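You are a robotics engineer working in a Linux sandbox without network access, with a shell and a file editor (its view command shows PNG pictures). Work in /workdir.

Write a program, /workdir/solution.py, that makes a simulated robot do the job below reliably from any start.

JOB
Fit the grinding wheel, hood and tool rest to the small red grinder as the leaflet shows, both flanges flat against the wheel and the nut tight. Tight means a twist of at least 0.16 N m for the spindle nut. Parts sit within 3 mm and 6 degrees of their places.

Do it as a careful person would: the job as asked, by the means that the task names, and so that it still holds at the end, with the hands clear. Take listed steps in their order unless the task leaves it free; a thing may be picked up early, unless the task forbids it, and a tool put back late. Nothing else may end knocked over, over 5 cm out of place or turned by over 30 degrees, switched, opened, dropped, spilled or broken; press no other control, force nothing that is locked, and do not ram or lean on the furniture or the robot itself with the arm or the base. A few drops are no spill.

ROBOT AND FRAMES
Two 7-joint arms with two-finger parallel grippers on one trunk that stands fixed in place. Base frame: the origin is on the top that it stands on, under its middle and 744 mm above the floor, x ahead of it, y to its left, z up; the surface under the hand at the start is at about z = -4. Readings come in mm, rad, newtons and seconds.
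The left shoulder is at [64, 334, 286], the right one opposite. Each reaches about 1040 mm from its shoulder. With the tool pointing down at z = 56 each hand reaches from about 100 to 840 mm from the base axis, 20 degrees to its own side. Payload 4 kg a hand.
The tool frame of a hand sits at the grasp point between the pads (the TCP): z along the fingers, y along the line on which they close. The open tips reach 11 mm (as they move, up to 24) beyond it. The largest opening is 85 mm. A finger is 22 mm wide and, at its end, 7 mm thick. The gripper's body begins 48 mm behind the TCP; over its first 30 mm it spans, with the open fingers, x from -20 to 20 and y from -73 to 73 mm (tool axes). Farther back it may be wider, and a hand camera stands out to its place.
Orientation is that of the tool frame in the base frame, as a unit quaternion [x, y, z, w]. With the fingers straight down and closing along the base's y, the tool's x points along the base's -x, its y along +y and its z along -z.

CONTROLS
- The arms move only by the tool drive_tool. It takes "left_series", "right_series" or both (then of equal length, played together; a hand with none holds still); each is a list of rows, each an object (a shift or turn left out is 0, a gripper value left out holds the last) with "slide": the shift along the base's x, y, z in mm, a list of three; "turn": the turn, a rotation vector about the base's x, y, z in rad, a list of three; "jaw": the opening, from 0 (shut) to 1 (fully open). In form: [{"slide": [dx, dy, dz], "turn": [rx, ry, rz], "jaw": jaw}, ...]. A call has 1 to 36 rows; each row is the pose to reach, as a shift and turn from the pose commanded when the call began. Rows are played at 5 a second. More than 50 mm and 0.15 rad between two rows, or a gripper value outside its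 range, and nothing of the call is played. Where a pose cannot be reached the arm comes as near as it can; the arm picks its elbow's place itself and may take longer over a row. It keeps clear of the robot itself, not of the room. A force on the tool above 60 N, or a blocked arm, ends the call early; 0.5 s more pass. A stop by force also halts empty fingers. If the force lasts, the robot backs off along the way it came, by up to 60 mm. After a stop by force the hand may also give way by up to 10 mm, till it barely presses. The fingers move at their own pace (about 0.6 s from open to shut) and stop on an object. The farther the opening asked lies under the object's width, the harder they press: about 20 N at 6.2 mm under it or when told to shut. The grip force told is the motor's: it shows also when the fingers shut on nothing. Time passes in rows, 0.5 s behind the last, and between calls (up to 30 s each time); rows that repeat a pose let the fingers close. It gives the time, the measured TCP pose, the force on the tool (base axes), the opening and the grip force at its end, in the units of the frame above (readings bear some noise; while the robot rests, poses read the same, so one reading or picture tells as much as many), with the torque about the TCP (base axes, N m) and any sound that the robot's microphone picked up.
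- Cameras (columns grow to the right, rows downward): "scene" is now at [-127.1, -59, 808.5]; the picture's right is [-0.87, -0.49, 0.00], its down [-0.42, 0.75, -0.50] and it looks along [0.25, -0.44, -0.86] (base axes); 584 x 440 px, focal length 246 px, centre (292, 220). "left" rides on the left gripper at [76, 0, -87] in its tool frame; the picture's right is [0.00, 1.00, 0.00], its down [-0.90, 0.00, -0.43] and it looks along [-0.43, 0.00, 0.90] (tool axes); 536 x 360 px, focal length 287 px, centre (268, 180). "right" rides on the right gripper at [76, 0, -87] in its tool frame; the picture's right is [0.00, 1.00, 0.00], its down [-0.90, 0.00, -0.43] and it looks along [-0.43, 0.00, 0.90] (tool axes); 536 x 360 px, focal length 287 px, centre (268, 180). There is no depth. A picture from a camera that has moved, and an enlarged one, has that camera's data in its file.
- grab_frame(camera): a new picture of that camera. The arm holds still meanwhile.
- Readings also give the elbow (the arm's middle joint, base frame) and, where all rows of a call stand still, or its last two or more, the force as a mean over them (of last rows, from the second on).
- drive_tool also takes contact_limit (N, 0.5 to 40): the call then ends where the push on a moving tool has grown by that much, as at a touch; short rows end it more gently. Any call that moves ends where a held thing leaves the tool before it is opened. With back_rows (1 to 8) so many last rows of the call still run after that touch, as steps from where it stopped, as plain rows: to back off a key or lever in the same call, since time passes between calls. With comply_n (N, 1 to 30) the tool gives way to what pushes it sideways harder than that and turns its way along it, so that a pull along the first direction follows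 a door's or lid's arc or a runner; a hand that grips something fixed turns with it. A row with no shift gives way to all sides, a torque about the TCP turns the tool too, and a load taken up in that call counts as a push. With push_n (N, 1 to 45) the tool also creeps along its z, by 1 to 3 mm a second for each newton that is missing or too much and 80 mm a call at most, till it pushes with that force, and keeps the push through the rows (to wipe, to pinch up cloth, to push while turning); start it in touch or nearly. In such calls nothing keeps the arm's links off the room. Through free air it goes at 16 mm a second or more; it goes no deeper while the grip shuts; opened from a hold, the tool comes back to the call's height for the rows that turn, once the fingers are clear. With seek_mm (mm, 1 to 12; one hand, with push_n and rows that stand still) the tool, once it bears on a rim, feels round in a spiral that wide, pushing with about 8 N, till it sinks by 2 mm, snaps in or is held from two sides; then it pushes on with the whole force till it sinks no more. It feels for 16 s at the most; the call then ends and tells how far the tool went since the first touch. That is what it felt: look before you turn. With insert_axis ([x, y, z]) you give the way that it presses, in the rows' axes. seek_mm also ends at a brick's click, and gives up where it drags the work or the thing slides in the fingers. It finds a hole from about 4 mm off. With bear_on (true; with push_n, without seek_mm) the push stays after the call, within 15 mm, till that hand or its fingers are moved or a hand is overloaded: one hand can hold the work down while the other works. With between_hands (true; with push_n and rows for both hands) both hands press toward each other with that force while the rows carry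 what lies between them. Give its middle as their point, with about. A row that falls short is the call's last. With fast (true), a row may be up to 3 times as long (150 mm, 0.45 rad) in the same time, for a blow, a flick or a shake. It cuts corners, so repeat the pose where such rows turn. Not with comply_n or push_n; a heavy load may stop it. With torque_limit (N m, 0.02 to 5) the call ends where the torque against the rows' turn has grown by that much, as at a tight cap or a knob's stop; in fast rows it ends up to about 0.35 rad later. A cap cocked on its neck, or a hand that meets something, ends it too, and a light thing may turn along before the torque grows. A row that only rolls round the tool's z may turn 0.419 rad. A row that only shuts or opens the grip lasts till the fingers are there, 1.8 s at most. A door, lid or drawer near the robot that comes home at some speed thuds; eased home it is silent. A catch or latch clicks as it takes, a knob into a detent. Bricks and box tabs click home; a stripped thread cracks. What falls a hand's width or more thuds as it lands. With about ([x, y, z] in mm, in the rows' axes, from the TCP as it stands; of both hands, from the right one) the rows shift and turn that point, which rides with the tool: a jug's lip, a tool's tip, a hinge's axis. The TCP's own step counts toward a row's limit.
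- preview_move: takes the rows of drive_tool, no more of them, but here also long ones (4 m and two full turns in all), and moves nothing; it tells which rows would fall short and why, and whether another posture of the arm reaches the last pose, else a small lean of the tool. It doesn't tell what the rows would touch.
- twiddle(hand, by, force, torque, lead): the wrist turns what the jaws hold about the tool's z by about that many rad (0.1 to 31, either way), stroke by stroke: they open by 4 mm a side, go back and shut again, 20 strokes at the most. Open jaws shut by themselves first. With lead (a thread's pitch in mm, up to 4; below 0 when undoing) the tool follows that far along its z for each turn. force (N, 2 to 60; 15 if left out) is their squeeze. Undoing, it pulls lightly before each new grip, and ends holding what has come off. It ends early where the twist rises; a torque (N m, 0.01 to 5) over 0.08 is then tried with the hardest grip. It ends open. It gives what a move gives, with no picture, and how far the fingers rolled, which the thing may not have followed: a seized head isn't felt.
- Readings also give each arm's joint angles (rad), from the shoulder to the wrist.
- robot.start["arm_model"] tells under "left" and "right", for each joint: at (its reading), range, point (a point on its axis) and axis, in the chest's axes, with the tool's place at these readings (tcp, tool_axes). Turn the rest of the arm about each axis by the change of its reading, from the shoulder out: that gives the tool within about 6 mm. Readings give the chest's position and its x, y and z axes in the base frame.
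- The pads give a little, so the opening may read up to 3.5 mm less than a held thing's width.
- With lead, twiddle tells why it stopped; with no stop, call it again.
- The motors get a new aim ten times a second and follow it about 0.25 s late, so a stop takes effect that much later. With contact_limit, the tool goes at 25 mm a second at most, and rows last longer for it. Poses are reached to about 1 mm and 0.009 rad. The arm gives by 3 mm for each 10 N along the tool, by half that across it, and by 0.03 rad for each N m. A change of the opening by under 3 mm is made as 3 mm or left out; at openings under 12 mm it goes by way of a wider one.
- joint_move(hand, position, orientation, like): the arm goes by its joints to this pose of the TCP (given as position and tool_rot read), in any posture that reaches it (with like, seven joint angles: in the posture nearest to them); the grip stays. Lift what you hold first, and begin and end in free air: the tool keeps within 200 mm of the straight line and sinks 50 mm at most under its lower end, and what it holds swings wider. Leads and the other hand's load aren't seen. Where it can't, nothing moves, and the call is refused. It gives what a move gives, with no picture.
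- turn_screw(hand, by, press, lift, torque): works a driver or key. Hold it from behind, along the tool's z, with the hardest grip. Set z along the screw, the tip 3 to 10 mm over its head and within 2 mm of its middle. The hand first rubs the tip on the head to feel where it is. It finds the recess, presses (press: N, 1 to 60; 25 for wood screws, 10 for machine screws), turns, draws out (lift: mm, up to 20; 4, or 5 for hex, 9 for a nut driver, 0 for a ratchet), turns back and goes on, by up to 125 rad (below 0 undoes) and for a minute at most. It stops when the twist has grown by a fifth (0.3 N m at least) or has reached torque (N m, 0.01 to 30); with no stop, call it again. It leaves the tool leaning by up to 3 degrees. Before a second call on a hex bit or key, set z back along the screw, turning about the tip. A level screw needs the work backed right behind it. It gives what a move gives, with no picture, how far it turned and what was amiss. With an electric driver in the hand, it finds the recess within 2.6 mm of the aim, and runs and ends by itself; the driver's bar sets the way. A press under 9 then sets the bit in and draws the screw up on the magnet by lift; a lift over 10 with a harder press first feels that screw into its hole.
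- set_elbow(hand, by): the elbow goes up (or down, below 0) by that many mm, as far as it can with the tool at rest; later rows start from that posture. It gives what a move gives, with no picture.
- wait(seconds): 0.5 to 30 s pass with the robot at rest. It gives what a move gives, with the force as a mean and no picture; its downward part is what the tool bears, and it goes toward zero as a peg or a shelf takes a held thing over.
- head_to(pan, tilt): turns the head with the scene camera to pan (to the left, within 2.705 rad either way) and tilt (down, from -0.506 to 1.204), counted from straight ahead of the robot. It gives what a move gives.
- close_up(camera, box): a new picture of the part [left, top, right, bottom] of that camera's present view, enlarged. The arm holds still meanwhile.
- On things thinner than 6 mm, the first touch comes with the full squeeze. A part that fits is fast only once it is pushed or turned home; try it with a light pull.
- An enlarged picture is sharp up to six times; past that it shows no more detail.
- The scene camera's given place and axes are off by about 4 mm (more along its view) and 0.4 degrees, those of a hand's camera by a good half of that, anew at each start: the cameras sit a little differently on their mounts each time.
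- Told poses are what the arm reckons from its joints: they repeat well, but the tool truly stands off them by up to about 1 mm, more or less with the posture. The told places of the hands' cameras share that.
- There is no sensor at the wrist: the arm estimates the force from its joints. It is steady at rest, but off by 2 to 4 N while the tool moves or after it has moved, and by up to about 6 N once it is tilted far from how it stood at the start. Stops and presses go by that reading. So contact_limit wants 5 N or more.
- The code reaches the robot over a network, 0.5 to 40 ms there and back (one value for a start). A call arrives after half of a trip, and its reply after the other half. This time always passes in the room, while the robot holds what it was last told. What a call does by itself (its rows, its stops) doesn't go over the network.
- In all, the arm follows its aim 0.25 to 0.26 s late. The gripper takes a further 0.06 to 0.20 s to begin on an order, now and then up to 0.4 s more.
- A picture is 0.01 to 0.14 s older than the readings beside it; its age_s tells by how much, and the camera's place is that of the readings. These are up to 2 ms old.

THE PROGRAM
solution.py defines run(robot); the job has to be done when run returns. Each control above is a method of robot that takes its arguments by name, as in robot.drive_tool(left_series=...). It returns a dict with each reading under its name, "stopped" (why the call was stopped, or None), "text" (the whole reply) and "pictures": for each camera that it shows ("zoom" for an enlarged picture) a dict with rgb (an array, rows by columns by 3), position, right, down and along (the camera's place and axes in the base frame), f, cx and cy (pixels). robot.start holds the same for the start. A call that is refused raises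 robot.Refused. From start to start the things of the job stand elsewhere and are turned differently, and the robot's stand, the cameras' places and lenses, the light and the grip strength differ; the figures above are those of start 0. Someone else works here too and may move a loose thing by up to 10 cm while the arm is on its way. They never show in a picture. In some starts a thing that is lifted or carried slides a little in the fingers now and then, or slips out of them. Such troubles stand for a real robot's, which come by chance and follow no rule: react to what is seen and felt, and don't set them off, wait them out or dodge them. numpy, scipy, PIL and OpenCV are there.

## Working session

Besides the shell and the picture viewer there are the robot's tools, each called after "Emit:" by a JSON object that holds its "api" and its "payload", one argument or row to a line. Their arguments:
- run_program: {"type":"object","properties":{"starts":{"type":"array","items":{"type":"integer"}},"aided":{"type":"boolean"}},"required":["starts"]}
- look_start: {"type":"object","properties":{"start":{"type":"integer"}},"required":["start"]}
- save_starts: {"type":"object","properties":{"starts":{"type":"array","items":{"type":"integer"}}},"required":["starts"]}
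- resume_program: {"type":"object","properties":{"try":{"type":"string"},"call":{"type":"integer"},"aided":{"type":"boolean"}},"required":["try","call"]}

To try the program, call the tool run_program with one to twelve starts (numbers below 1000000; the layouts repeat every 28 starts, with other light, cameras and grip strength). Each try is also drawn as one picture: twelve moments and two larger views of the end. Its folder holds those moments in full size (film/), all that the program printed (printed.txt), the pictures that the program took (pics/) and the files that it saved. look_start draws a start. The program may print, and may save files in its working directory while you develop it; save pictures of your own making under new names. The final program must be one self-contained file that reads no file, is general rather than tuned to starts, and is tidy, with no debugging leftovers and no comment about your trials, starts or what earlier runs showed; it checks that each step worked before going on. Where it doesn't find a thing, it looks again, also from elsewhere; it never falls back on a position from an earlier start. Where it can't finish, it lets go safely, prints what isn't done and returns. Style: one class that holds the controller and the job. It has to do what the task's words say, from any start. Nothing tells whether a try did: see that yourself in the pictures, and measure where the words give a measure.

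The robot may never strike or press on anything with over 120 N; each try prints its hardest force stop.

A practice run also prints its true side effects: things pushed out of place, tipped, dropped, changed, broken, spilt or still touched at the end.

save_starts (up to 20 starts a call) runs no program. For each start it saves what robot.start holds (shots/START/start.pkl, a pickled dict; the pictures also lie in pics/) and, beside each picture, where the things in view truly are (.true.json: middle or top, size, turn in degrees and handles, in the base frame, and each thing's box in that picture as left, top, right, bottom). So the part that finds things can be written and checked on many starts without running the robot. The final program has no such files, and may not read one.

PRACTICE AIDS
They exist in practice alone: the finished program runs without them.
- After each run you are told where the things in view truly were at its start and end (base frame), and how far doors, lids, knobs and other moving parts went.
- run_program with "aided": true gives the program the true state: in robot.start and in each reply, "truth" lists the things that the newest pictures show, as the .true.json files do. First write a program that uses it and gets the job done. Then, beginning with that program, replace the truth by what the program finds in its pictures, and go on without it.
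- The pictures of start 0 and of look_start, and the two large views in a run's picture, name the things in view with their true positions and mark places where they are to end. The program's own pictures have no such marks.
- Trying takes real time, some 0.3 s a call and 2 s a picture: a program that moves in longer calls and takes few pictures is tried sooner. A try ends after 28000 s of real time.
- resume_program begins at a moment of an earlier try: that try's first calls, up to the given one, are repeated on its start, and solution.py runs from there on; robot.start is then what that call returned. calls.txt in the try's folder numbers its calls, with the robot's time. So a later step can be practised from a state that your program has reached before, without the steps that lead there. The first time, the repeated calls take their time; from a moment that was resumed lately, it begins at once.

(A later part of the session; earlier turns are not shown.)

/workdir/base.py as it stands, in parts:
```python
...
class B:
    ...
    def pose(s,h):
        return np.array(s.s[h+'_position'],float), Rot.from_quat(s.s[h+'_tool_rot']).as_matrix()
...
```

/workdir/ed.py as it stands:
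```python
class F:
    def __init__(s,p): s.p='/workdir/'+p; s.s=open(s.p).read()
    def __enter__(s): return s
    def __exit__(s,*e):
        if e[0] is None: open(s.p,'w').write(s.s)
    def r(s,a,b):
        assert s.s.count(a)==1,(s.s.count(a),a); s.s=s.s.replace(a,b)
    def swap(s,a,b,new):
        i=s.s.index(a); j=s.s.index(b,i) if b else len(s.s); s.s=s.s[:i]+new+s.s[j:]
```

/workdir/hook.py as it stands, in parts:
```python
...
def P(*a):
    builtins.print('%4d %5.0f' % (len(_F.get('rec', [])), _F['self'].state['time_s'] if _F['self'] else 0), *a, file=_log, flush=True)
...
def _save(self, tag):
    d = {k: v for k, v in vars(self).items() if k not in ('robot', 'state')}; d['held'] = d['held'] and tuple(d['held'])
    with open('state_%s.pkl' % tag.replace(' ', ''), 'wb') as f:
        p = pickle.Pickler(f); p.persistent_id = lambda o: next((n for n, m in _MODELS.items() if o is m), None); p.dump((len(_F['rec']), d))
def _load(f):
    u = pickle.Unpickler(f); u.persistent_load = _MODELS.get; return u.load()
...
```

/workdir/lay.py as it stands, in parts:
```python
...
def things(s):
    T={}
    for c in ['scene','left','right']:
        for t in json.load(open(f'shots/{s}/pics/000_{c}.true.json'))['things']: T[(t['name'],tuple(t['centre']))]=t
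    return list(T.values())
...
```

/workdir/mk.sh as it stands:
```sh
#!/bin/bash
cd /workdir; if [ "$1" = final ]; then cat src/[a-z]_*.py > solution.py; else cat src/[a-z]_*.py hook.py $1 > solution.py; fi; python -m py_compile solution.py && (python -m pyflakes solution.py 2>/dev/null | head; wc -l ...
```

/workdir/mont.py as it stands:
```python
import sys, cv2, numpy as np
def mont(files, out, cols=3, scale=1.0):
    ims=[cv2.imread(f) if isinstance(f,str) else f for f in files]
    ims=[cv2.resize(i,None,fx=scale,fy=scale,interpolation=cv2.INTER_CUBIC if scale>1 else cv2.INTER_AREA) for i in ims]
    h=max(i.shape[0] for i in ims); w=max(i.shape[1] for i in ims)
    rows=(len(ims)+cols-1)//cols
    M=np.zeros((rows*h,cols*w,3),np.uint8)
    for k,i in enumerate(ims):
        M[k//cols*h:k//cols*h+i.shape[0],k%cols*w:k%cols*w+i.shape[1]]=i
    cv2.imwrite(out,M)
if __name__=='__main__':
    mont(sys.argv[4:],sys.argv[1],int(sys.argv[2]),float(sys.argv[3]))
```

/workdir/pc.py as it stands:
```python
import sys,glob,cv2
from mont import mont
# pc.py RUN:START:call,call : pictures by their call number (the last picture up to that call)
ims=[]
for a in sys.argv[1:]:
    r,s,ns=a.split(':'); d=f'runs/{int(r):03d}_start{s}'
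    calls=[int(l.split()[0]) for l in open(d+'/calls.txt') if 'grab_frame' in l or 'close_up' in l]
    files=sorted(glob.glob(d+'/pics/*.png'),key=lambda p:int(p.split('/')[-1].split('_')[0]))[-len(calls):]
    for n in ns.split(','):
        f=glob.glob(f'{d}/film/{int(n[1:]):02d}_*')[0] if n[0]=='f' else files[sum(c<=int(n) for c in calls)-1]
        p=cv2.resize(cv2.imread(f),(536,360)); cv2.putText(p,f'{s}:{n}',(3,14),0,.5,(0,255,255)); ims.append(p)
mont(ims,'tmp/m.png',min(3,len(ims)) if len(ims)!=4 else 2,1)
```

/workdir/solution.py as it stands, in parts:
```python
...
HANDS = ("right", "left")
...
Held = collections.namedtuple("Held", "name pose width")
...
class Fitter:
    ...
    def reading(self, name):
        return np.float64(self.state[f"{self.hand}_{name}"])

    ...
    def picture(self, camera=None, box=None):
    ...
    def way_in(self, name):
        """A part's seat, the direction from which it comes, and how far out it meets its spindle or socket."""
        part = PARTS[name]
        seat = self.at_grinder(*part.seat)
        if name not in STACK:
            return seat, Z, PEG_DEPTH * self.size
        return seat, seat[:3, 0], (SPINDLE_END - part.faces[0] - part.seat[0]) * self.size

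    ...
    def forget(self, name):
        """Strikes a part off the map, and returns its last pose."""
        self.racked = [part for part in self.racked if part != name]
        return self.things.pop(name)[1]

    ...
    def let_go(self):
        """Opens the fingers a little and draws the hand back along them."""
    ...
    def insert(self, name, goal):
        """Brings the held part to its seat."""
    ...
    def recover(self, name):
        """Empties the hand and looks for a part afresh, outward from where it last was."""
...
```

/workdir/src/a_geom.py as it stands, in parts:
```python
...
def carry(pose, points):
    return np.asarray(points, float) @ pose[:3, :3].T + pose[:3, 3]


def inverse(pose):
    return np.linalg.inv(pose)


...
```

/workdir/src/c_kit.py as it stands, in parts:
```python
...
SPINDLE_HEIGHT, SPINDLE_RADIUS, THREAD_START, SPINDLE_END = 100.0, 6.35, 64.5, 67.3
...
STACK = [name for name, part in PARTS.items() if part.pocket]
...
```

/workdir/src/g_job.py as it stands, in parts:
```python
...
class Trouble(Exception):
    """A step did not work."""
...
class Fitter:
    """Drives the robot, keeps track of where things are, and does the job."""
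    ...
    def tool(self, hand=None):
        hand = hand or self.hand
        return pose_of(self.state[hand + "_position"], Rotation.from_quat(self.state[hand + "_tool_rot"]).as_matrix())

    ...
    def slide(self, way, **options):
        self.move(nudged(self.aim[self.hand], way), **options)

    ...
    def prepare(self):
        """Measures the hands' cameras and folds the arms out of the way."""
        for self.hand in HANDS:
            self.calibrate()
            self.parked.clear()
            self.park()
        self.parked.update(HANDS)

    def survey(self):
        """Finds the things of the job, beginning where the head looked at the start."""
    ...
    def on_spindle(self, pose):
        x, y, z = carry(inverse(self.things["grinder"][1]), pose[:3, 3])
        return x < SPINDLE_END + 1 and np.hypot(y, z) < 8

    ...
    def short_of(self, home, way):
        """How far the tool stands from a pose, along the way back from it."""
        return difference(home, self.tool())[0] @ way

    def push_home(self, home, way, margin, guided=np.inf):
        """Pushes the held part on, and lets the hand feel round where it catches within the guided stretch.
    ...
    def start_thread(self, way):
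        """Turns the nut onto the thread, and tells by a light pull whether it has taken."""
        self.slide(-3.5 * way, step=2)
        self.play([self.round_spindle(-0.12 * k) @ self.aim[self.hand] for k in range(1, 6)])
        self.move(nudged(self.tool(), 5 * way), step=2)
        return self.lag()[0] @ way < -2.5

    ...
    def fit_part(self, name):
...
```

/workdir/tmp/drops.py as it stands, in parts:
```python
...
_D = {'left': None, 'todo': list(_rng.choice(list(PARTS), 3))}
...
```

View /workdir/tmp/m.png

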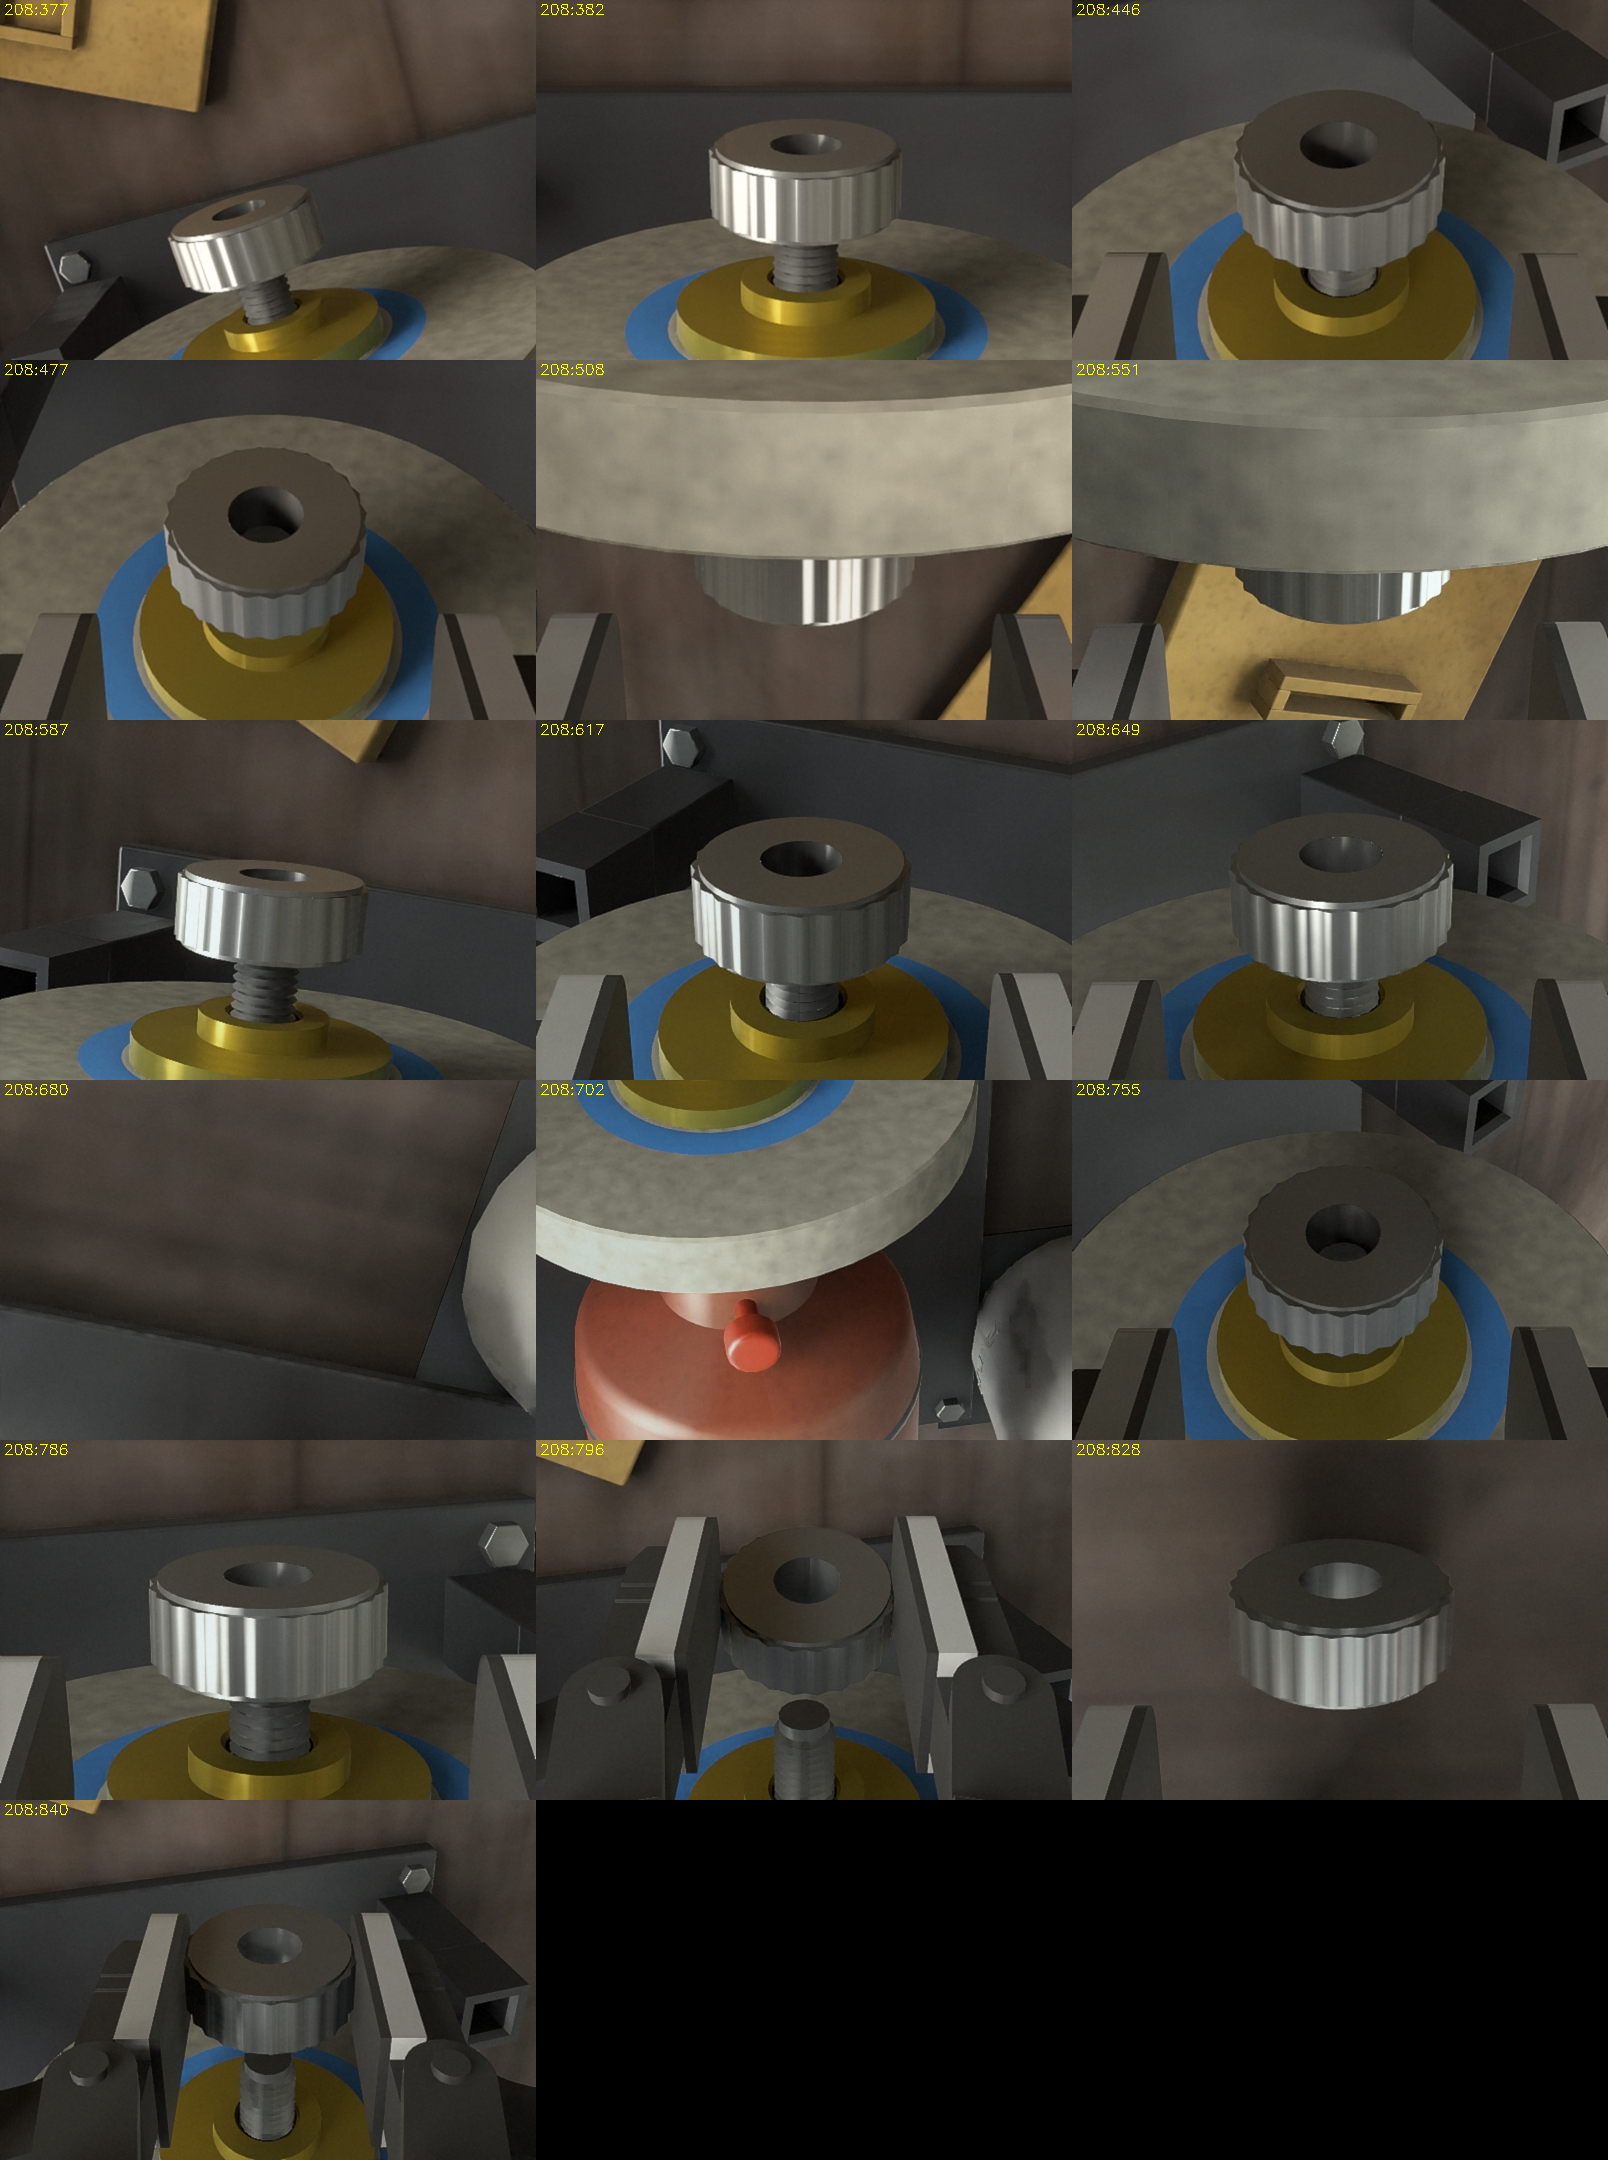

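```bash
cd /workdir && for s in 209 204 205; do echo $s; awk '{printf "%s", substr($4,1,1)} NR%50==0{printf " [%d] ", NR}' runs/065_start$s/calls.txt | cut -c1-440; echo; done
```

```text
209
dcdgjdcdgjhgccccchgcccjdsddgcdsddgcdsddgcdsddgcdsd [50] dddddsddgcccdsddgcdsddjjdsddgccccccdsddgcdsddgccds [100] ddcdcdddddsddgcdddddddcdsddcdcdddddsddgcdddddddcds [150] ddcdcdddddsddgcdddddddcdsddcdcdddddsddgcddddddddcc [200] dsddcdcdddddsddgcdddddddcdsddcdcdddddsdddddsddgccc [250] dsddgcdsddcdcdddddddddsddgcccdsddgcdsddcdcdddddsdd [300] dgcddddddddddddddddsddgdcddddddddddddcdddddddddddd [350] cddddddddddddcddddddddddddcddddddddddddcdd

204
dcdgjdcdgjhgchgccccjdsddgcdsddgcdsddgcdsddgcdsdddd [50] ddsddgccdsddgcdsddgccccdsddgcdsddgccdsddcdcdddddsd [100] ddsddddddddsdjdgcccdsddgcdsddcdcddddsddgccccdsddgc [150] dsddcdcdddddsddddgcdddddddcdsdddcdcdddddsdddddgcdd [200] dddddcdsddjjdsddcdcdddddsdddgcdddddddcdsddjjdsddcd [250] cdddddsddgcddddddddccdsddcdcdddddsddgcdddddddcdsdd [300] jjdsddcdcdddddsdddgcddddddddddsddgdcddddddddddddcd [350] dddddddddddcddddddddddddcddddddddddddcdddd

205
dcdgjdcdgjhgccccchgccjdsddgcdsddgcdsddgcdsddgcdsdd [50] ddddsddgcccdsddjjdsddgcdsddgccccdsddgcdsddgcdsddcd [100] cdddddsddgcdddddddddcdsddcdcdddddsddgcdddddddcdsdd [150] cdcdddddsddgcdddddddcdsddcdcddddddsddgcdsddgccccds [200] dddgcdsddcdcdddddsdddgcddddddddddddccdsdjdcdcddddd [250] sddgcdddddddcdsddcdcdddddsddddgcddddddddddsddgdcdd [300] ddddddddddddddcddddddddddddddddcddddddddddddddddcd [350] dddddddddddddddcddddddddddddddddcddddddddd
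```

```bash
cd /workdir && python pc.py 65:209:233,247,256,263,277,286,293,303 65:204:93,117,126,133,142,152,159 65:205:178,189,195,205,212,223
```

```text
(no output)
```

View /workdir/tmp/m.png

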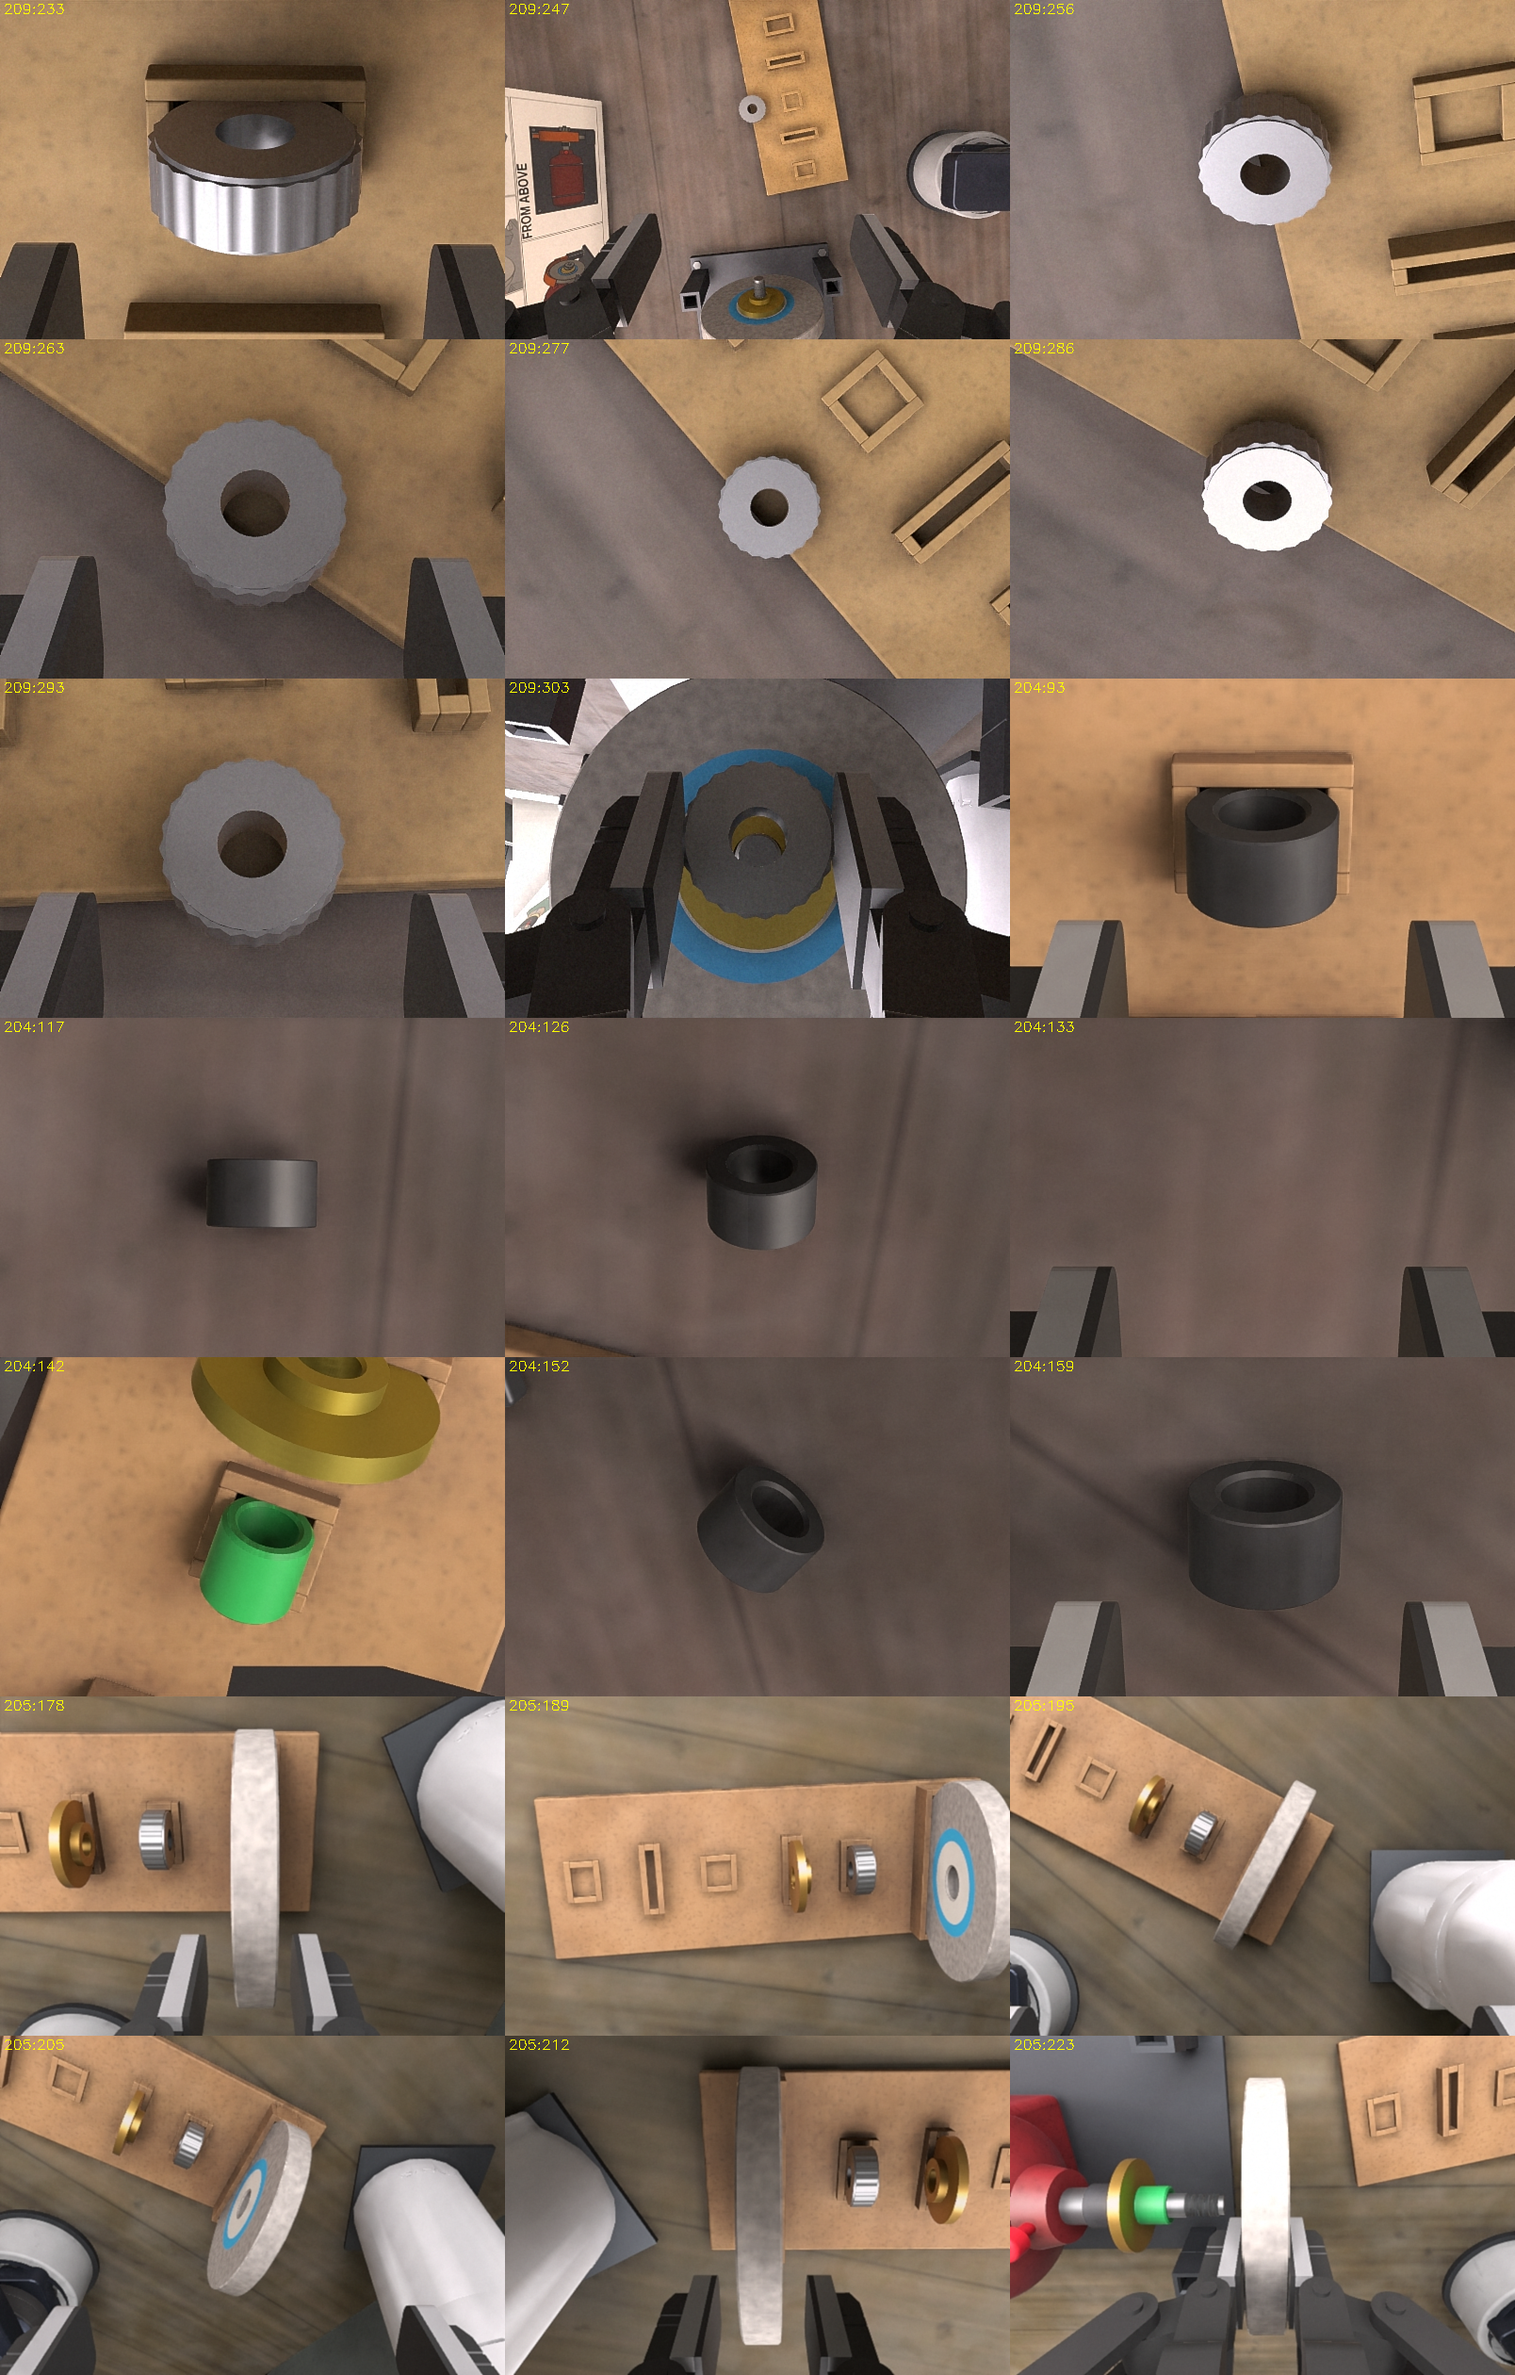

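```bash
cd /workdir && python - <<'E'
from ed import F
with F('src/g_job.py') as f:
    f.r("""    def on_spindle(self, pose):
        x, y, z = carry(inverse(self.things["grinder"][1]), pose[:3, 3])
        return x < SPINDLE_END + 1 and np.hypot(y, z) < 8
""","""    def on_spindle(self, pose, overhang=8):
        \"\"\"Whether a part's middle lies on the spindle's axis, and no farther than this beyond its end.\"\"\"
        x, y, z = carry(inverse(self.things["grinder"][1]), pose[:3, 3])
        return x < SPINDLE_END + overhang and np.hypot(y, z) < 8
""")
    f.r("self.on_spindle(self.tool() @ self.held.pose)):","self.on_spindle(self.tool() @ self.held.pose, overhang=1)):")
    f.r("""                done = self.push_home(home, way, gate - 4.5) and self.start_thread(way)
""","""                self.push_home(home, way, gate - 4.5)
                done = -8 < self.short_of(home, way) < gate and self.start_thread(way)
""")
E
sed -n 80,200p hook.py | cut -c1-260; cat tmp/quiet.py; cat tmp/drops.py
```

```text
_wrap('inspect', lambda s, r, n: P('OFF', n, '%.1f %.3f' % tuple(s.off_seat(n)), (inverse(s.way_in(n)[0]) @ s.things[n][1])[:3, 3]))
_wrap('measure_held', lambda s, r: P('held', s.held[0], s.held[1][:3, 3], _cmp(s, s.held[0], s.tool() @ s.held[1]), 'G', _ps(s.things['grinder'][1])))
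def _pushed(s, r, home, *a):
    R = s.at_grinder()[:3, :3]; P('push', r, difference(home, s.tool())[0] @ R, 'F', s.reading('contact_force') @ R, _cmp(s, s.held[0], s.tool() @ s.held[1]))
_wrap('push_home', _pushed); _wrap('ease_on_wheel', _pushed)
_wrap('feel_spindle', lambda s, r: P('feel %.1f' % r, s.reading('contact_force'), s.lag()[0]))
_wrap('start_thread', lambda s, r, w: P('thread', r, '%.1f' % (s.lag()[0] @ w)))
_th = Fitter.thumb_nut
def _th2(s, stroke, press):
    log = []; c = s.call
    def call(control, **k):
        r = c(control, **k); A = s.tool()[:3, :3]
        log.append('%s' % np.round(s.reading('contact_force') @ A).astype(int)); return r
    s.call = call
    try: r = _th(s, stroke, press)
    finally: del s.call
    P('THUMB %.2f' % r, 'press', press, ''.join(log)); _F.setdefault('tw', []).append('%.2f' % r); return r
Fitter.thumb_nut = _th2
_wrap('tighten', lambda s, r: P('TWISTS', *_F.pop('tw', [])))
for _n in ('take', 'insert', 'find', 'locate', 'set_down', 'let_go', 'advance', 'measure_grinder', 'recover'): _wrap(_n)
def _pic(s, v, *a, **k):
    if _F.get('keep'): _F.setdefault('views', []).append((len(_F['rec']), {k: (cv2.imencode('.png', x.astype(np.uint8))[1] if k == 'rgb' else x) for k, x in v.items() if k != 'tone'}, _F.get('truth'), s.size, s.bench))
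_wrap('picture', _pic)
_MODELS = dict({n: p.model for n, p in PARTS.items()}, G=GRINDER, R=RACK, H=HOLDER, B=BENCH, T=TRUNK, C=COLUMN, L=LEAFLET)
def _save(self, tag):
    d = {k: v for k, v in vars(self).items() if k not in ('robot', 'state')}; d['held'] = d['held'] and tuple(d['held'])
    with open('state_%s.pkl' % tag.replace(' ', ''), 'wb') as f:
        p = pickle.Pickler(f); p.persistent_id = lambda o: next((n for n, m in _MODELS.items() if o is m), None); p.dump((len(_F['rec']), d))
def _load(f):
    u = pickle.Unpickler(f); u.persistent_load = _MODELS.get; return u.load()
def _case(name):
    f = getattr(Fitter, name)
    def g(self, *a, **k):
        d = {k: (dict(v) if isinstance(v, dict) else v) for k, v in vars(self).items() if k not in ('robot', 'bare')}; d['held'] = d['held'] and tuple(d['held']); d['state'].pop('pictures', 0)
        _F.setdefault('cases', []).append((name, len(_F['rec']), d, a)); return f(self, *a, **k)
    setattr(Fitter, name, g)
for _n in ('measure_held', 'inspect', 'plan'): _case(_n)
_fp0 = Fitter.fit_part
def _fp1(self, name): _save(self, name); return _fp0(self, name)
Fitter.fit_part = _fp1
_run = run
def run(robot):
    t = time.process_time()
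    try: _run(robot)
    except Exception:
        P(traceback.format_exc()); builtins.print(traceback.format_exc()[-100:])
    P('cpu %.0f' % (time.process_time() - t))
    if _F.get('cases'):
        with open('cases.pkl', 'wb') as f:
            p = pickle.Pickler(f); p.persistent_id = lambda o: next((n for n, m in _MODELS.items() if o is m), None); p.dump(_F['cases'])
    pickle.dump(({a: ({c: {x: y for x, y in p.items() if x != 'rgb'} for c, p in b.items()} if a == 'pictures' else b) for a, b in robot.start.items()}, _F.get('rec')), open('rec.pkl', 'wb'))
_F['keep'] = True
print = lambda *a: (P('PRINT', *a), builtins.print(*a) if 'not fitted' in str(a[0]) or 'twist' in str(a[0]) else 0)

_rng = np.random.default_rng(int(time.time() * 1000) % 100000)
_D = {'left': None, 'todo': list(_rng.choice(list(PARTS), 3))}
_grip = Fitter.grip
def _grip2(self, width):
    name = sys._getframe(1).f_locals['name']; _D['left'] = None
    if name in _D['todo']:
        _D['todo'].remove(name); _D['left'] = int(_rng.choice([_rng.integers(2, 8), _rng.integers(5, 30)]))
    return _grip(self, width)
Fitter.grip = _grip2
_play = Fitter.play
def _play2(self, poses, opening=None, **feeling):
    if self.held and _D['left'] is not None and not feeling:
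        if _D['left'] < len(poses):
            k, _D['left'] = _D['left'], None
            _play(self, poses[:k + 1]); held, self.held = self.held, None
            P('DROP', held.name, self.tool()[:3, 3]); self.jaw(held.width + 4); self.held = held; self.jaw(0)
        else: _D['left'] -= len(poses)
    return _play(self, poses, opening, **feeling)
Fitter.play = _play2
_mh = Fitter.measure_held
def _mh2(self): _D['left'] = None; return _mh(self)
Fitter.measure_held = _mh2
print = lambda *a: (P('PRINT', *a), builtins.print(*a) if 'not fitted' in str(a[0]) or 'twist' in str(a[0]) else 0)
```

```bash
cd /workdir && cat tmp/quiet.py > tmp/upto.py && cat >> tmp/upto.py <<'E'
def _work(self):
    self.prepare(); self.survey()
    for n in STACK[:-1]: self.fit_part(n)
    _save(self, 'nut')
Fitter.work = _work
E
./mk.sh tmp/upto.py
```

```text
1946 solution.py
```

Emit:
{"api": "run_program", "payload": {
  "starts": [208],
  "aided": true
}}

```text
start 208: the program ran to its end; ended at 313 s after 222 calls; force stops 0; side effects: none; picture: runs/066_start208/film.png
truly, at the start (base frame, mm): spacer collar middle [265.0, 46.0, 20.0], turned -24.0 degrees; wheel flange middle [248.0, 9.0, 32.0], turned 156.0 degrees; grinding wheel middle [170.0, -163.0, 69.0], turned -24.0 degrees; tool rest middle [313.0, 488.0, 38.0], turned -124.0 degrees; spindle nut middle [192.0, -115.0, 25.0], turned -24.0 degrees; leaflet middle [498.0, 151.0, 130.0], turned -93.0 degrees; peg holder middle [269.0, 505.0, 16.0], turned -51.0 degrees; burnt clutch shoe middle [291.0, 682.0, 10.0], turned -82.0 degrees; wheel rack middle [216.0, -63.0, 15.0], turned -114.0 degrees; burnt clutch shoe middle [289.0, 757.0, 10.0], turned -89.0 degrees
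truly, at the end (base frame, mm): reducing bush middle [200.0, 143.0, 95.0], turned 2.0 degrees; grinding wheel middle [200.0, 143.0, 94.0], turned 2.0 degrees; wheel flange middle [200.0, 130.0, 95.0], turned 2.0 degrees; tool rest middle [313.0, 488.0, 38.0], turned -124.0 degrees; wheel hood middle [190.0, 509.0, 69.0], turned -51.0 degrees; spindle nut middle [192.0, -115.0, 26.0], turned -24.0 degrees; wheel rack middle [216.0, -63.0, 15.0], turned -114.0 degrees; leaflet middle [498.0, 151.0, 130.0], turned -93.0 degrees; peg holder middle [269.0, 505.0, 16.0], turned -51.0 degrees
```

```bash
cd /workdir && python - <<'E'
import base64,zlib
b=base64.b64encode(zlib.compress(open('runs/066_start208/state_nut.pkl','rb').read())).decode()
open('tmp/res.py','w').write(open('tmp/quiet.py').read()+f'''
import base64,zlib,io
_B="{b}"
def _work(self):
    d=_load(io.BytesIO(zlib.decompress(base64.b64decode(_B))))[1]; d.pop('aim'); vars(self).update(d)
    self.hand=min(HANDS,key=lambda h:self.tool(h)[2,3]); self.parked=set(HANDS)-{{self.hand}}
    _F['self']=self
    self.picture()
    t=[t for t in _F['truth'] if t['name']=='spindle nut'][0]; P('TRUTH',t)
    pose=self.things['grinder'][1].copy(); pose[:3,3]=t['centre']
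    self.forget('nut')
    self.held=Held('nut',inverse(self.tool())@pose,self.reading('gripper_width'))
    tr=self.travel; self.travel=lambda *a:None
    try:
        try: self.insert('nut',self.way_in('nut')[0]); self.let_go()
        finally: del self.travel
    except Trouble as e: P('PRINT',e)
    self.recover('nut')
    self.fit_part('nut')
Fitter.work=_work
''')
E
./mk.sh tmp/res.py; ls -la solution.py
```

```text
1961 solution.py
-rw-r--r-- 1 agent agent 110231 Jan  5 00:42 solution.py
```

Emit:
{"api": "resume_program", "payload": {
  "try": "065_start208",
  "call": 299,
  "aided": true
}}

```text
start 208: the program ran to its end; ended at 420 s after 0 calls; force stops 0; side effects: none; picture: runs/067_start208/film.png
truly, at the start (base frame, mm): spacer collar middle [265.0, 46.0, 20.0], turned -24.0 degrees; wheel flange middle [248.0, 9.0, 32.0], turned 156.0 degrees; grinding wheel middle [170.0, -163.0, 69.0], turned -24.0 degrees; tool rest middle [313.0, 488.0, 38.0], turned -124.0 degrees; spindle nut middle [192.0, -115.0, 25.0], turned -24.0 degrees; leaflet middle [498.0, 151.0, 130.0], turned -93.0 degrees; peg holder middle [269.0, 505.0, 16.0], turned -51.0 degrees; burnt clutch shoe middle [291.0, 682.0, 10.0], turned -82.0 degrees; wheel rack middle [216.0, -63.0, 15.0], turned -114.0 degrees; burnt clutch shoe middle [289.0, 757.0, 10.0], turned -89.0 degrees
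truly, at the end (base frame, mm): spacer collar middle [199.0, 167.0, 95.0], turned 1.0 degrees; wheel flange middle [200.0, 155.0, 95.0], turned -179.0 degrees; grinding wheel middle [68.0, 196.0, 12.0], turned 102.0 degrees; tool rest middle [313.0, 488.0, 38.0], turned -124.0 degrees; wheel hood middle [190.0, 509.0, 69.0], turned -51.0 degrees; spindle nut middle [215.0, -90.0, 26.0], turned -21.0 degrees; wheel rack middle [236.0, -36.0, 15.0], turned -111.0 degrees; leaflet middle [498.0, 151.0, 130.0], turned -93.0 degrees; peg holder middle [269.0, 505.0, 16.0], turned -51.0 degrees
                                                    ~~~~~~~~~~~~~~~~~~~~~~~^^^^^^
KeyError: 'right'
```

```bash
cd /workdir && d=$(ls -d runs/067*); echo $d; grep -Ev '  fit|  text|search|travel' $d/log.txt | cut -c1-200 | head -40
```

```text
runs/067_start208
   0     0 Traceback (most recent call last):
  File "solution.py", line 1932, in run
    try: _run(robot)
         ~~~~^^^^^^^
  File "solution.py", line 1809, in run
    Fitter(robot).work()
    ~~~~~~^^^^^^^
  File "solution.py", line 868, in __init__
    self.lens = {hand: inverse(self.aim[hand]) @ view_of(robot.start["pictures"][hand])["camera"]
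                                                         ~~~~~~~~~~~~~~~~~~~~~~~^^^^^^
KeyError: 'right'

   0     0 cpu 0
```

```bash
cd /workdir && sed "s/'todo': list(_rng.choice(list(PARTS), 3))/'todo': ['nut']/" tmp/drops.py > tmp/shallow.py && cat >> tmp/shallow.py <<'E'
_ph = Fitter.push_home
def _ph2(self, home, way, margin, guided=np.inf):
    if self.held.name == 'nut' and _D.setdefault('shallow', 0) < 2:
        _D['shallow'] += 1
        self.slide((margin + 4.5 - 1 - self.short_of(home, way)) * way, step=2); P('SHALLOW', self.short_of(home, way) - margin - 4.5)
        return False
    return _ph(self, home, way, margin, guided)
Fitter.push_home = _ph2
_ti = Fitter.tighten
def _ti2(self):
    if not _D.get('once'):
        _D['once'] = 1; raise Trouble('staged')
    P('SHALLOW x', carry(inverse(self.things['grinder'][1]), self.things['nut'][1][:3, 3]))
    return _ti(self)
Fitter.tighten = _ti2
E
./mk.sh tmp/shallow.py
```

```text
1979 solution.py
```

Emit:
{"api": "run_program", "payload": {
  "starts": [208,170,171,172,173,174],
  "aided": true
}}

```text
start 208: the program ran to its end; ended at 976 s after 654 calls; force stops 0; side effects: none; picture: runs/068_start208/film.png
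truly, at the start (base frame, mm): spacer collar middle [265.0, 46.0, 20.0], turned -24.0 degrees; wheel flange middle [248.0, 9.0, 32.0], turned 156.0 degrees; grinding wheel middle [170.0, -163.0, 69.0], turned -24.0 degrees; tool rest middle [313.0, 488.0, 38.0], turned -124.0 degrees; spindle nut middle [192.0, -115.0, 25.0], turned -24.0 degrees; leaflet middle [498.0, 151.0, 130.0], turned -93.0 degrees; peg holder middle [269.0, 505.0, 16.0], turned -51.0 degrees; burnt clutch shoe middle [291.0, 682.0, 10.0], turned -82.0 degrees; wheel rack middle [216.0, -63.0, 15.0], turned -114.0 degrees; burnt clutch shoe middle [289.0, 757.0, 10.0], turned -89.0 degrees
truly, at the end (base frame, mm): spacer collar middle [199.0, 167.0, 95.0], turned 1.0 degrees; grinding wheel middle [200.0, 143.0, 94.0], turned 1.0 degrees; wheel flange middle [200.0, 130.0, 95.0], turned 1.0 degrees; tool rest middle [122.0, 141.0, 71.0], turned -89.0 degrees; wheel hood middle [220.0, 143.0, 102.0], turned -89.0 degrees; spindle nut middle [201.0, 119.0, 96.0], turned -179.0 degrees; leaflet middle [498.0, 151.0, 130.0], turned -93.0 degrees; wheel rack middle [216.0, -63.0, 15.0], turned -114.0 degrees

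start 170: the program ran to its end; ended at 1040 s after 731 calls; force stops 1, the hardest at 60 N; side effects: none; picture: runs/068_start170/film.png
truly, at the start (base frame, mm): spacer collar middle [265.0, -326.0, 18.0], turned 51.0 degrees; wheel flange middle [298.0, -352.0, 31.0], turned -129.0 degrees; reducing bush middle [334.0, -381.0, 17.0], turned 51.0 degrees; grinding wheel middle [449.0, -472.0, 68.0], turned 51.0 degrees; wheel flange middle [374.0, -413.0, 31.0], turned 51.0 degrees; tool rest middle [255.0, 76.0, 27.0], turned 19.0 degrees; wheel hood middle [8.0, 138.0, 68.0], turned -46.0 degrees; spindle nut middle [407.0, -439.0, 24.0], turned 51.0 degrees; wheel rack middle [361.0, -402.0, 13.0], turned -39.0 degrees; leaflet middle [512.0, -132.0, 126.0], turned -55.0 degrees
truly, at the end (base frame, mm): spacer collar middle [245.0, -189.0, 95.0], turned 45.0 degrees; wheel flange middle [253.0, -197.0, 95.0], turned -135.0 degrees; grinding wheel middle [262.0, -206.0, 94.0], turned 45.0 degrees; tool rest middle [206.0, -263.0, 71.0], turned -45.0 degrees; wheel hood middle [276.0, -192.0, 102.0], turned -45.0 degrees; spindle nut middle [279.0, -224.0, 96.0], turned 45.0 degrees; leaflet middle [512.0, -132.0, 126.0], turned -55.0 degrees; wheel rack middle [361.0, -402.0, 13.0], turned -39.0 degrees

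start 171: the program ran to its end; ended at 883 s after 595 calls; force stops 0; side effects: none; picture: runs/068_start171/film.png
truly, at the start (base frame, mm): wheel flange middle [95.0, -701.0, 28.0], turned -174.0 degrees; grinding wheel middle [116.0, -892.0, 66.0], turned 6.0 degrees; wheel flange middle [105.0, -797.0, 28.0], turned 6.0 degrees; tool rest middle [308.0, -410.0, 32.0], turned -10.0 degrees; wheel hood middle [263.0, -185.0, 65.0], turned -124.0 degrees; spindle nut middle [110.0, -839.0, 21.0], turned 6.0 degrees; burnt clutch shoe middle [362.0, -24.0, 6.0], turned -91.0 degrees; burnt clutch shoe middle [360.0, -99.0, 6.0], turned -84.0 degrees; relined clutch shoe middle [365.0, 50.0, 5.0], turned -104.0 degrees; leaflet middle [567.0, 207.0, 135.0], turned -91.0 degrees; leaflet middle [491.0, -712.0, 135.0], turned -76.0 degrees; knurled nut middle [376.0, 121.0, 2.0], turned -91.0 degrees; relined clutch shoe middle [217.0, -22.0, 5.0], turned -86.0 degrees; relined clutch shoe middle [216.0, -97.0, 5.0], turned -95.0 degrees
truly, at the end (base frame, mm): spacer collar middle [242.0, -610.0, 93.0], turned -1.0 degrees; wheel flange middle [242.0, -622.0, 93.0], turned 179.0 degrees; reducing bush middle [242.0, -634.0, 92.0], turned -1.0 degrees; grinding wheel middle [242.0, -634.0, 92.0], turned -1.0 degrees; wheel flange middle [241.0, -647.0, 93.0], turned -1.0 degrees; tool rest middle [162.0, -633.0, 68.0], turned -91.0 degrees; wheel hood middle [262.0, -635.0, 100.0], turned -91.0 degrees; spindle nut middle [241.0, -659.0, 93.0], turned -1.0 degrees; wheel rack middle [103.0, -780.0, 11.0], turned -84.0 degrees; leaflet middle [491.0, -712.0, 135.0], turned -76.0 degrees

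start 172: the program ran to its end; ended at 1072 s after 672 calls; force stops 0; side effects: none; picture: runs/068_start172/film.png
truly, at the start (base frame, mm): spacer collar middle [168.0, 2.0, 22.0], turned 28.0 degrees; wheel flange middle [189.0, -37.0, 34.0], turned -152.0 degrees; reducing bush middle [212.0, -80.0, 20.0], turned 28.0 degrees; grinding wheel middle [284.0, -215.0, 74.0], turned 28.0 degrees; wheel flange middle [237.0, -127.0, 34.0], turned 28.0 degrees; tool rest middle [310.0, 497.0, 30.0], turned -51.0 degrees; wheel hood middle [359.0, 450.0, 74.0], turned -89.0 degrees; spindle nut middle [258.0, -165.0, 27.0], turned 28.0 degrees; leaflet middle [527.0, 67.0, 142.0], turned -81.0 degrees; peg holder middle [423.0, 394.0, 17.0], turned -89.0 degrees; wheel rack middle [229.0, -111.0, 16.0], turned -62.0 degrees; burnt clutch shoe middle [385.0, 661.0, 10.0], turned -82.0 degrees; burnt clutch shoe middle [384.0, 736.0, 10.0], turned -89.0 degrees
truly, at the end (base frame, mm): spacer collar middle [288.0, 141.0, 102.0], turned 1.0 degrees; grinding wheel middle [288.0, 116.0, 101.0], turned 1.0 degrees; wheel flange middle [288.0, 102.0, 102.0], turned 1.0 degrees; tool rest middle [205.0, 114.0, 76.0], turned -89.0 degrees; wheel hood middle [309.0, 116.0, 110.0], turned -89.0 degrees; spindle nut middle [289.0, 90.0, 103.0], turned -179.0 degrees; leaflet middle [531.0, 67.0, 142.0], turned -81.0 degrees; wheel rack middle [229.0, -111.0, 16.0], turned -62.0 degrees; peg holder middle [423.0, 394.0, 17.0], turned -89.0 degrees

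start 173: the program ran to its end; ended at 881 s after 603 calls; force stops 0; side effects: none; picture: runs/068_start173/film.png
truly, at the start (base frame, mm): spacer collar middle [112.0, -740.0, 17.0], turned 13.0 degrees; wheel flange middle [121.0, -780.0, 29.0], turned -167.0 degrees; grinding wheel middle [165.0, -966.0, 66.0], turned 13.0 degrees; wheel flange middle [143.0, -874.0, 29.0], turned 13.0 degrees; tool rest middle [227.0, -299.0, 25.0], turned -89.0 degrees; wheel hood middle [358.0, -194.0, 66.0], turned -81.0 degrees; spindle nut middle [153.0, -914.0, 22.0], turned 13.0 degrees; leaflet middle [498.0, -657.0, 122.0], turned -108.0 degrees; peg holder middle [425.0, -238.0, 13.0], turned -81.0 degrees; burnt clutch shoe middle [371.0, 6.0, 6.0], turned -87.0 degrees; burnt clutch shoe middle [375.0, -69.0, 6.0], turned -80.0 degrees; relined clutch shoe middle [368.0, 79.0, 6.0], turned -100.0 degrees; leaflet middle [557.0, 252.0, 122.0], turned -87.0 degrees; knurled nut middle [373.0, 152.0, 3.0], turned -87.0 degrees
truly, at the end (base frame, mm): spacer collar middle [299.0, -588.0, 93.0], turned 3.0 degrees; wheel flange middle [299.0, -600.0, 93.0], turned -177.0 degrees; grinding wheel middle [300.0, -612.0, 92.0], turned 3.0 degrees; tool rest middle [221.0, -617.0, 69.0], turned -87.0 degrees; wheel hood middle [320.0, -611.0, 100.0], turned -87.0 degrees; spindle nut middle [301.0, -636.0, 93.0], turned -177.0 degrees; leaflet middle [498.0, -657.0, 122.0], turned -108.0 degrees; wheel rack middle [139.0, -858.0, 12.0], turned -77.0 degrees

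start 174: the program ran to its end; ended at 763 s after 552 calls; force stops 0; side effects: none; picture: runs/068_start174/film.png
truly, at the start (base frame, mm): spacer collar middle [83.0, -710.0, 11.0], turned 19.0 degrees; wheel flange middle [96.0, -747.0, 23.0], turned -161.0 degrees; grinding wheel middle [156.0, -920.0, 58.0], turned 19.0 degrees; wheel flange middle [126.0, -835.0, 23.0], turned 19.0 degrees; tool rest middle [334.0, -313.0, 19.0], turned -164.0 degrees; wheel hood middle [182.0, -250.0, 58.0], turned -73.0 degrees; spindle nut middle [139.0, -872.0, 16.0], turned 19.0 degrees; burnt clutch shoe middle [365.0, -79.0, 1.0], turned 99.0 degrees; burnt clutch shoe middle [362.0, -2.0, 1.0], turned -88.0 degrees; relined clutch shoe middle [360.0, 72.0, 1.0], turned -101.0 degrees; leaflet middle [551.0, 242.0, 122.0], turned -88.0 degrees; leaflet middle [510.0, -690.0, 122.0], turned -85.0 degrees; knurled nut middle [366.0, 144.0, -2.0], turned -88.0 degrees; relined clutch shoe middle [220.0, -84.0, 1.0], turned -92.0 degrees; relined clutch shoe middle [217.0, -9.0, 1.0], turned -83.0 degrees
truly, at the end (base frame, mm): spacer collar middle [281.0, -591.0, 84.0], turned 2.0 degrees; grinding wheel middle [282.0, -614.0, 83.0], turned 2.0 degrees; tool rest middle [207.0, -617.0, 60.0], turned -88.0 degrees; wheel hood middle [301.0, -613.0, 90.0], turned -88.0 degrees; spindle nut middle [283.0, -637.0, 84.0], turned -178.0 degrees; leaflet middle [510.0, -690.0, 122.0], turned -85.0 degrees; wheel rack middle [121.0, -819.0, 6.0], turned -71.0 degrees; peg holder middle [251.0, -282.0, 7.0], turned -73.0 degrees
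```

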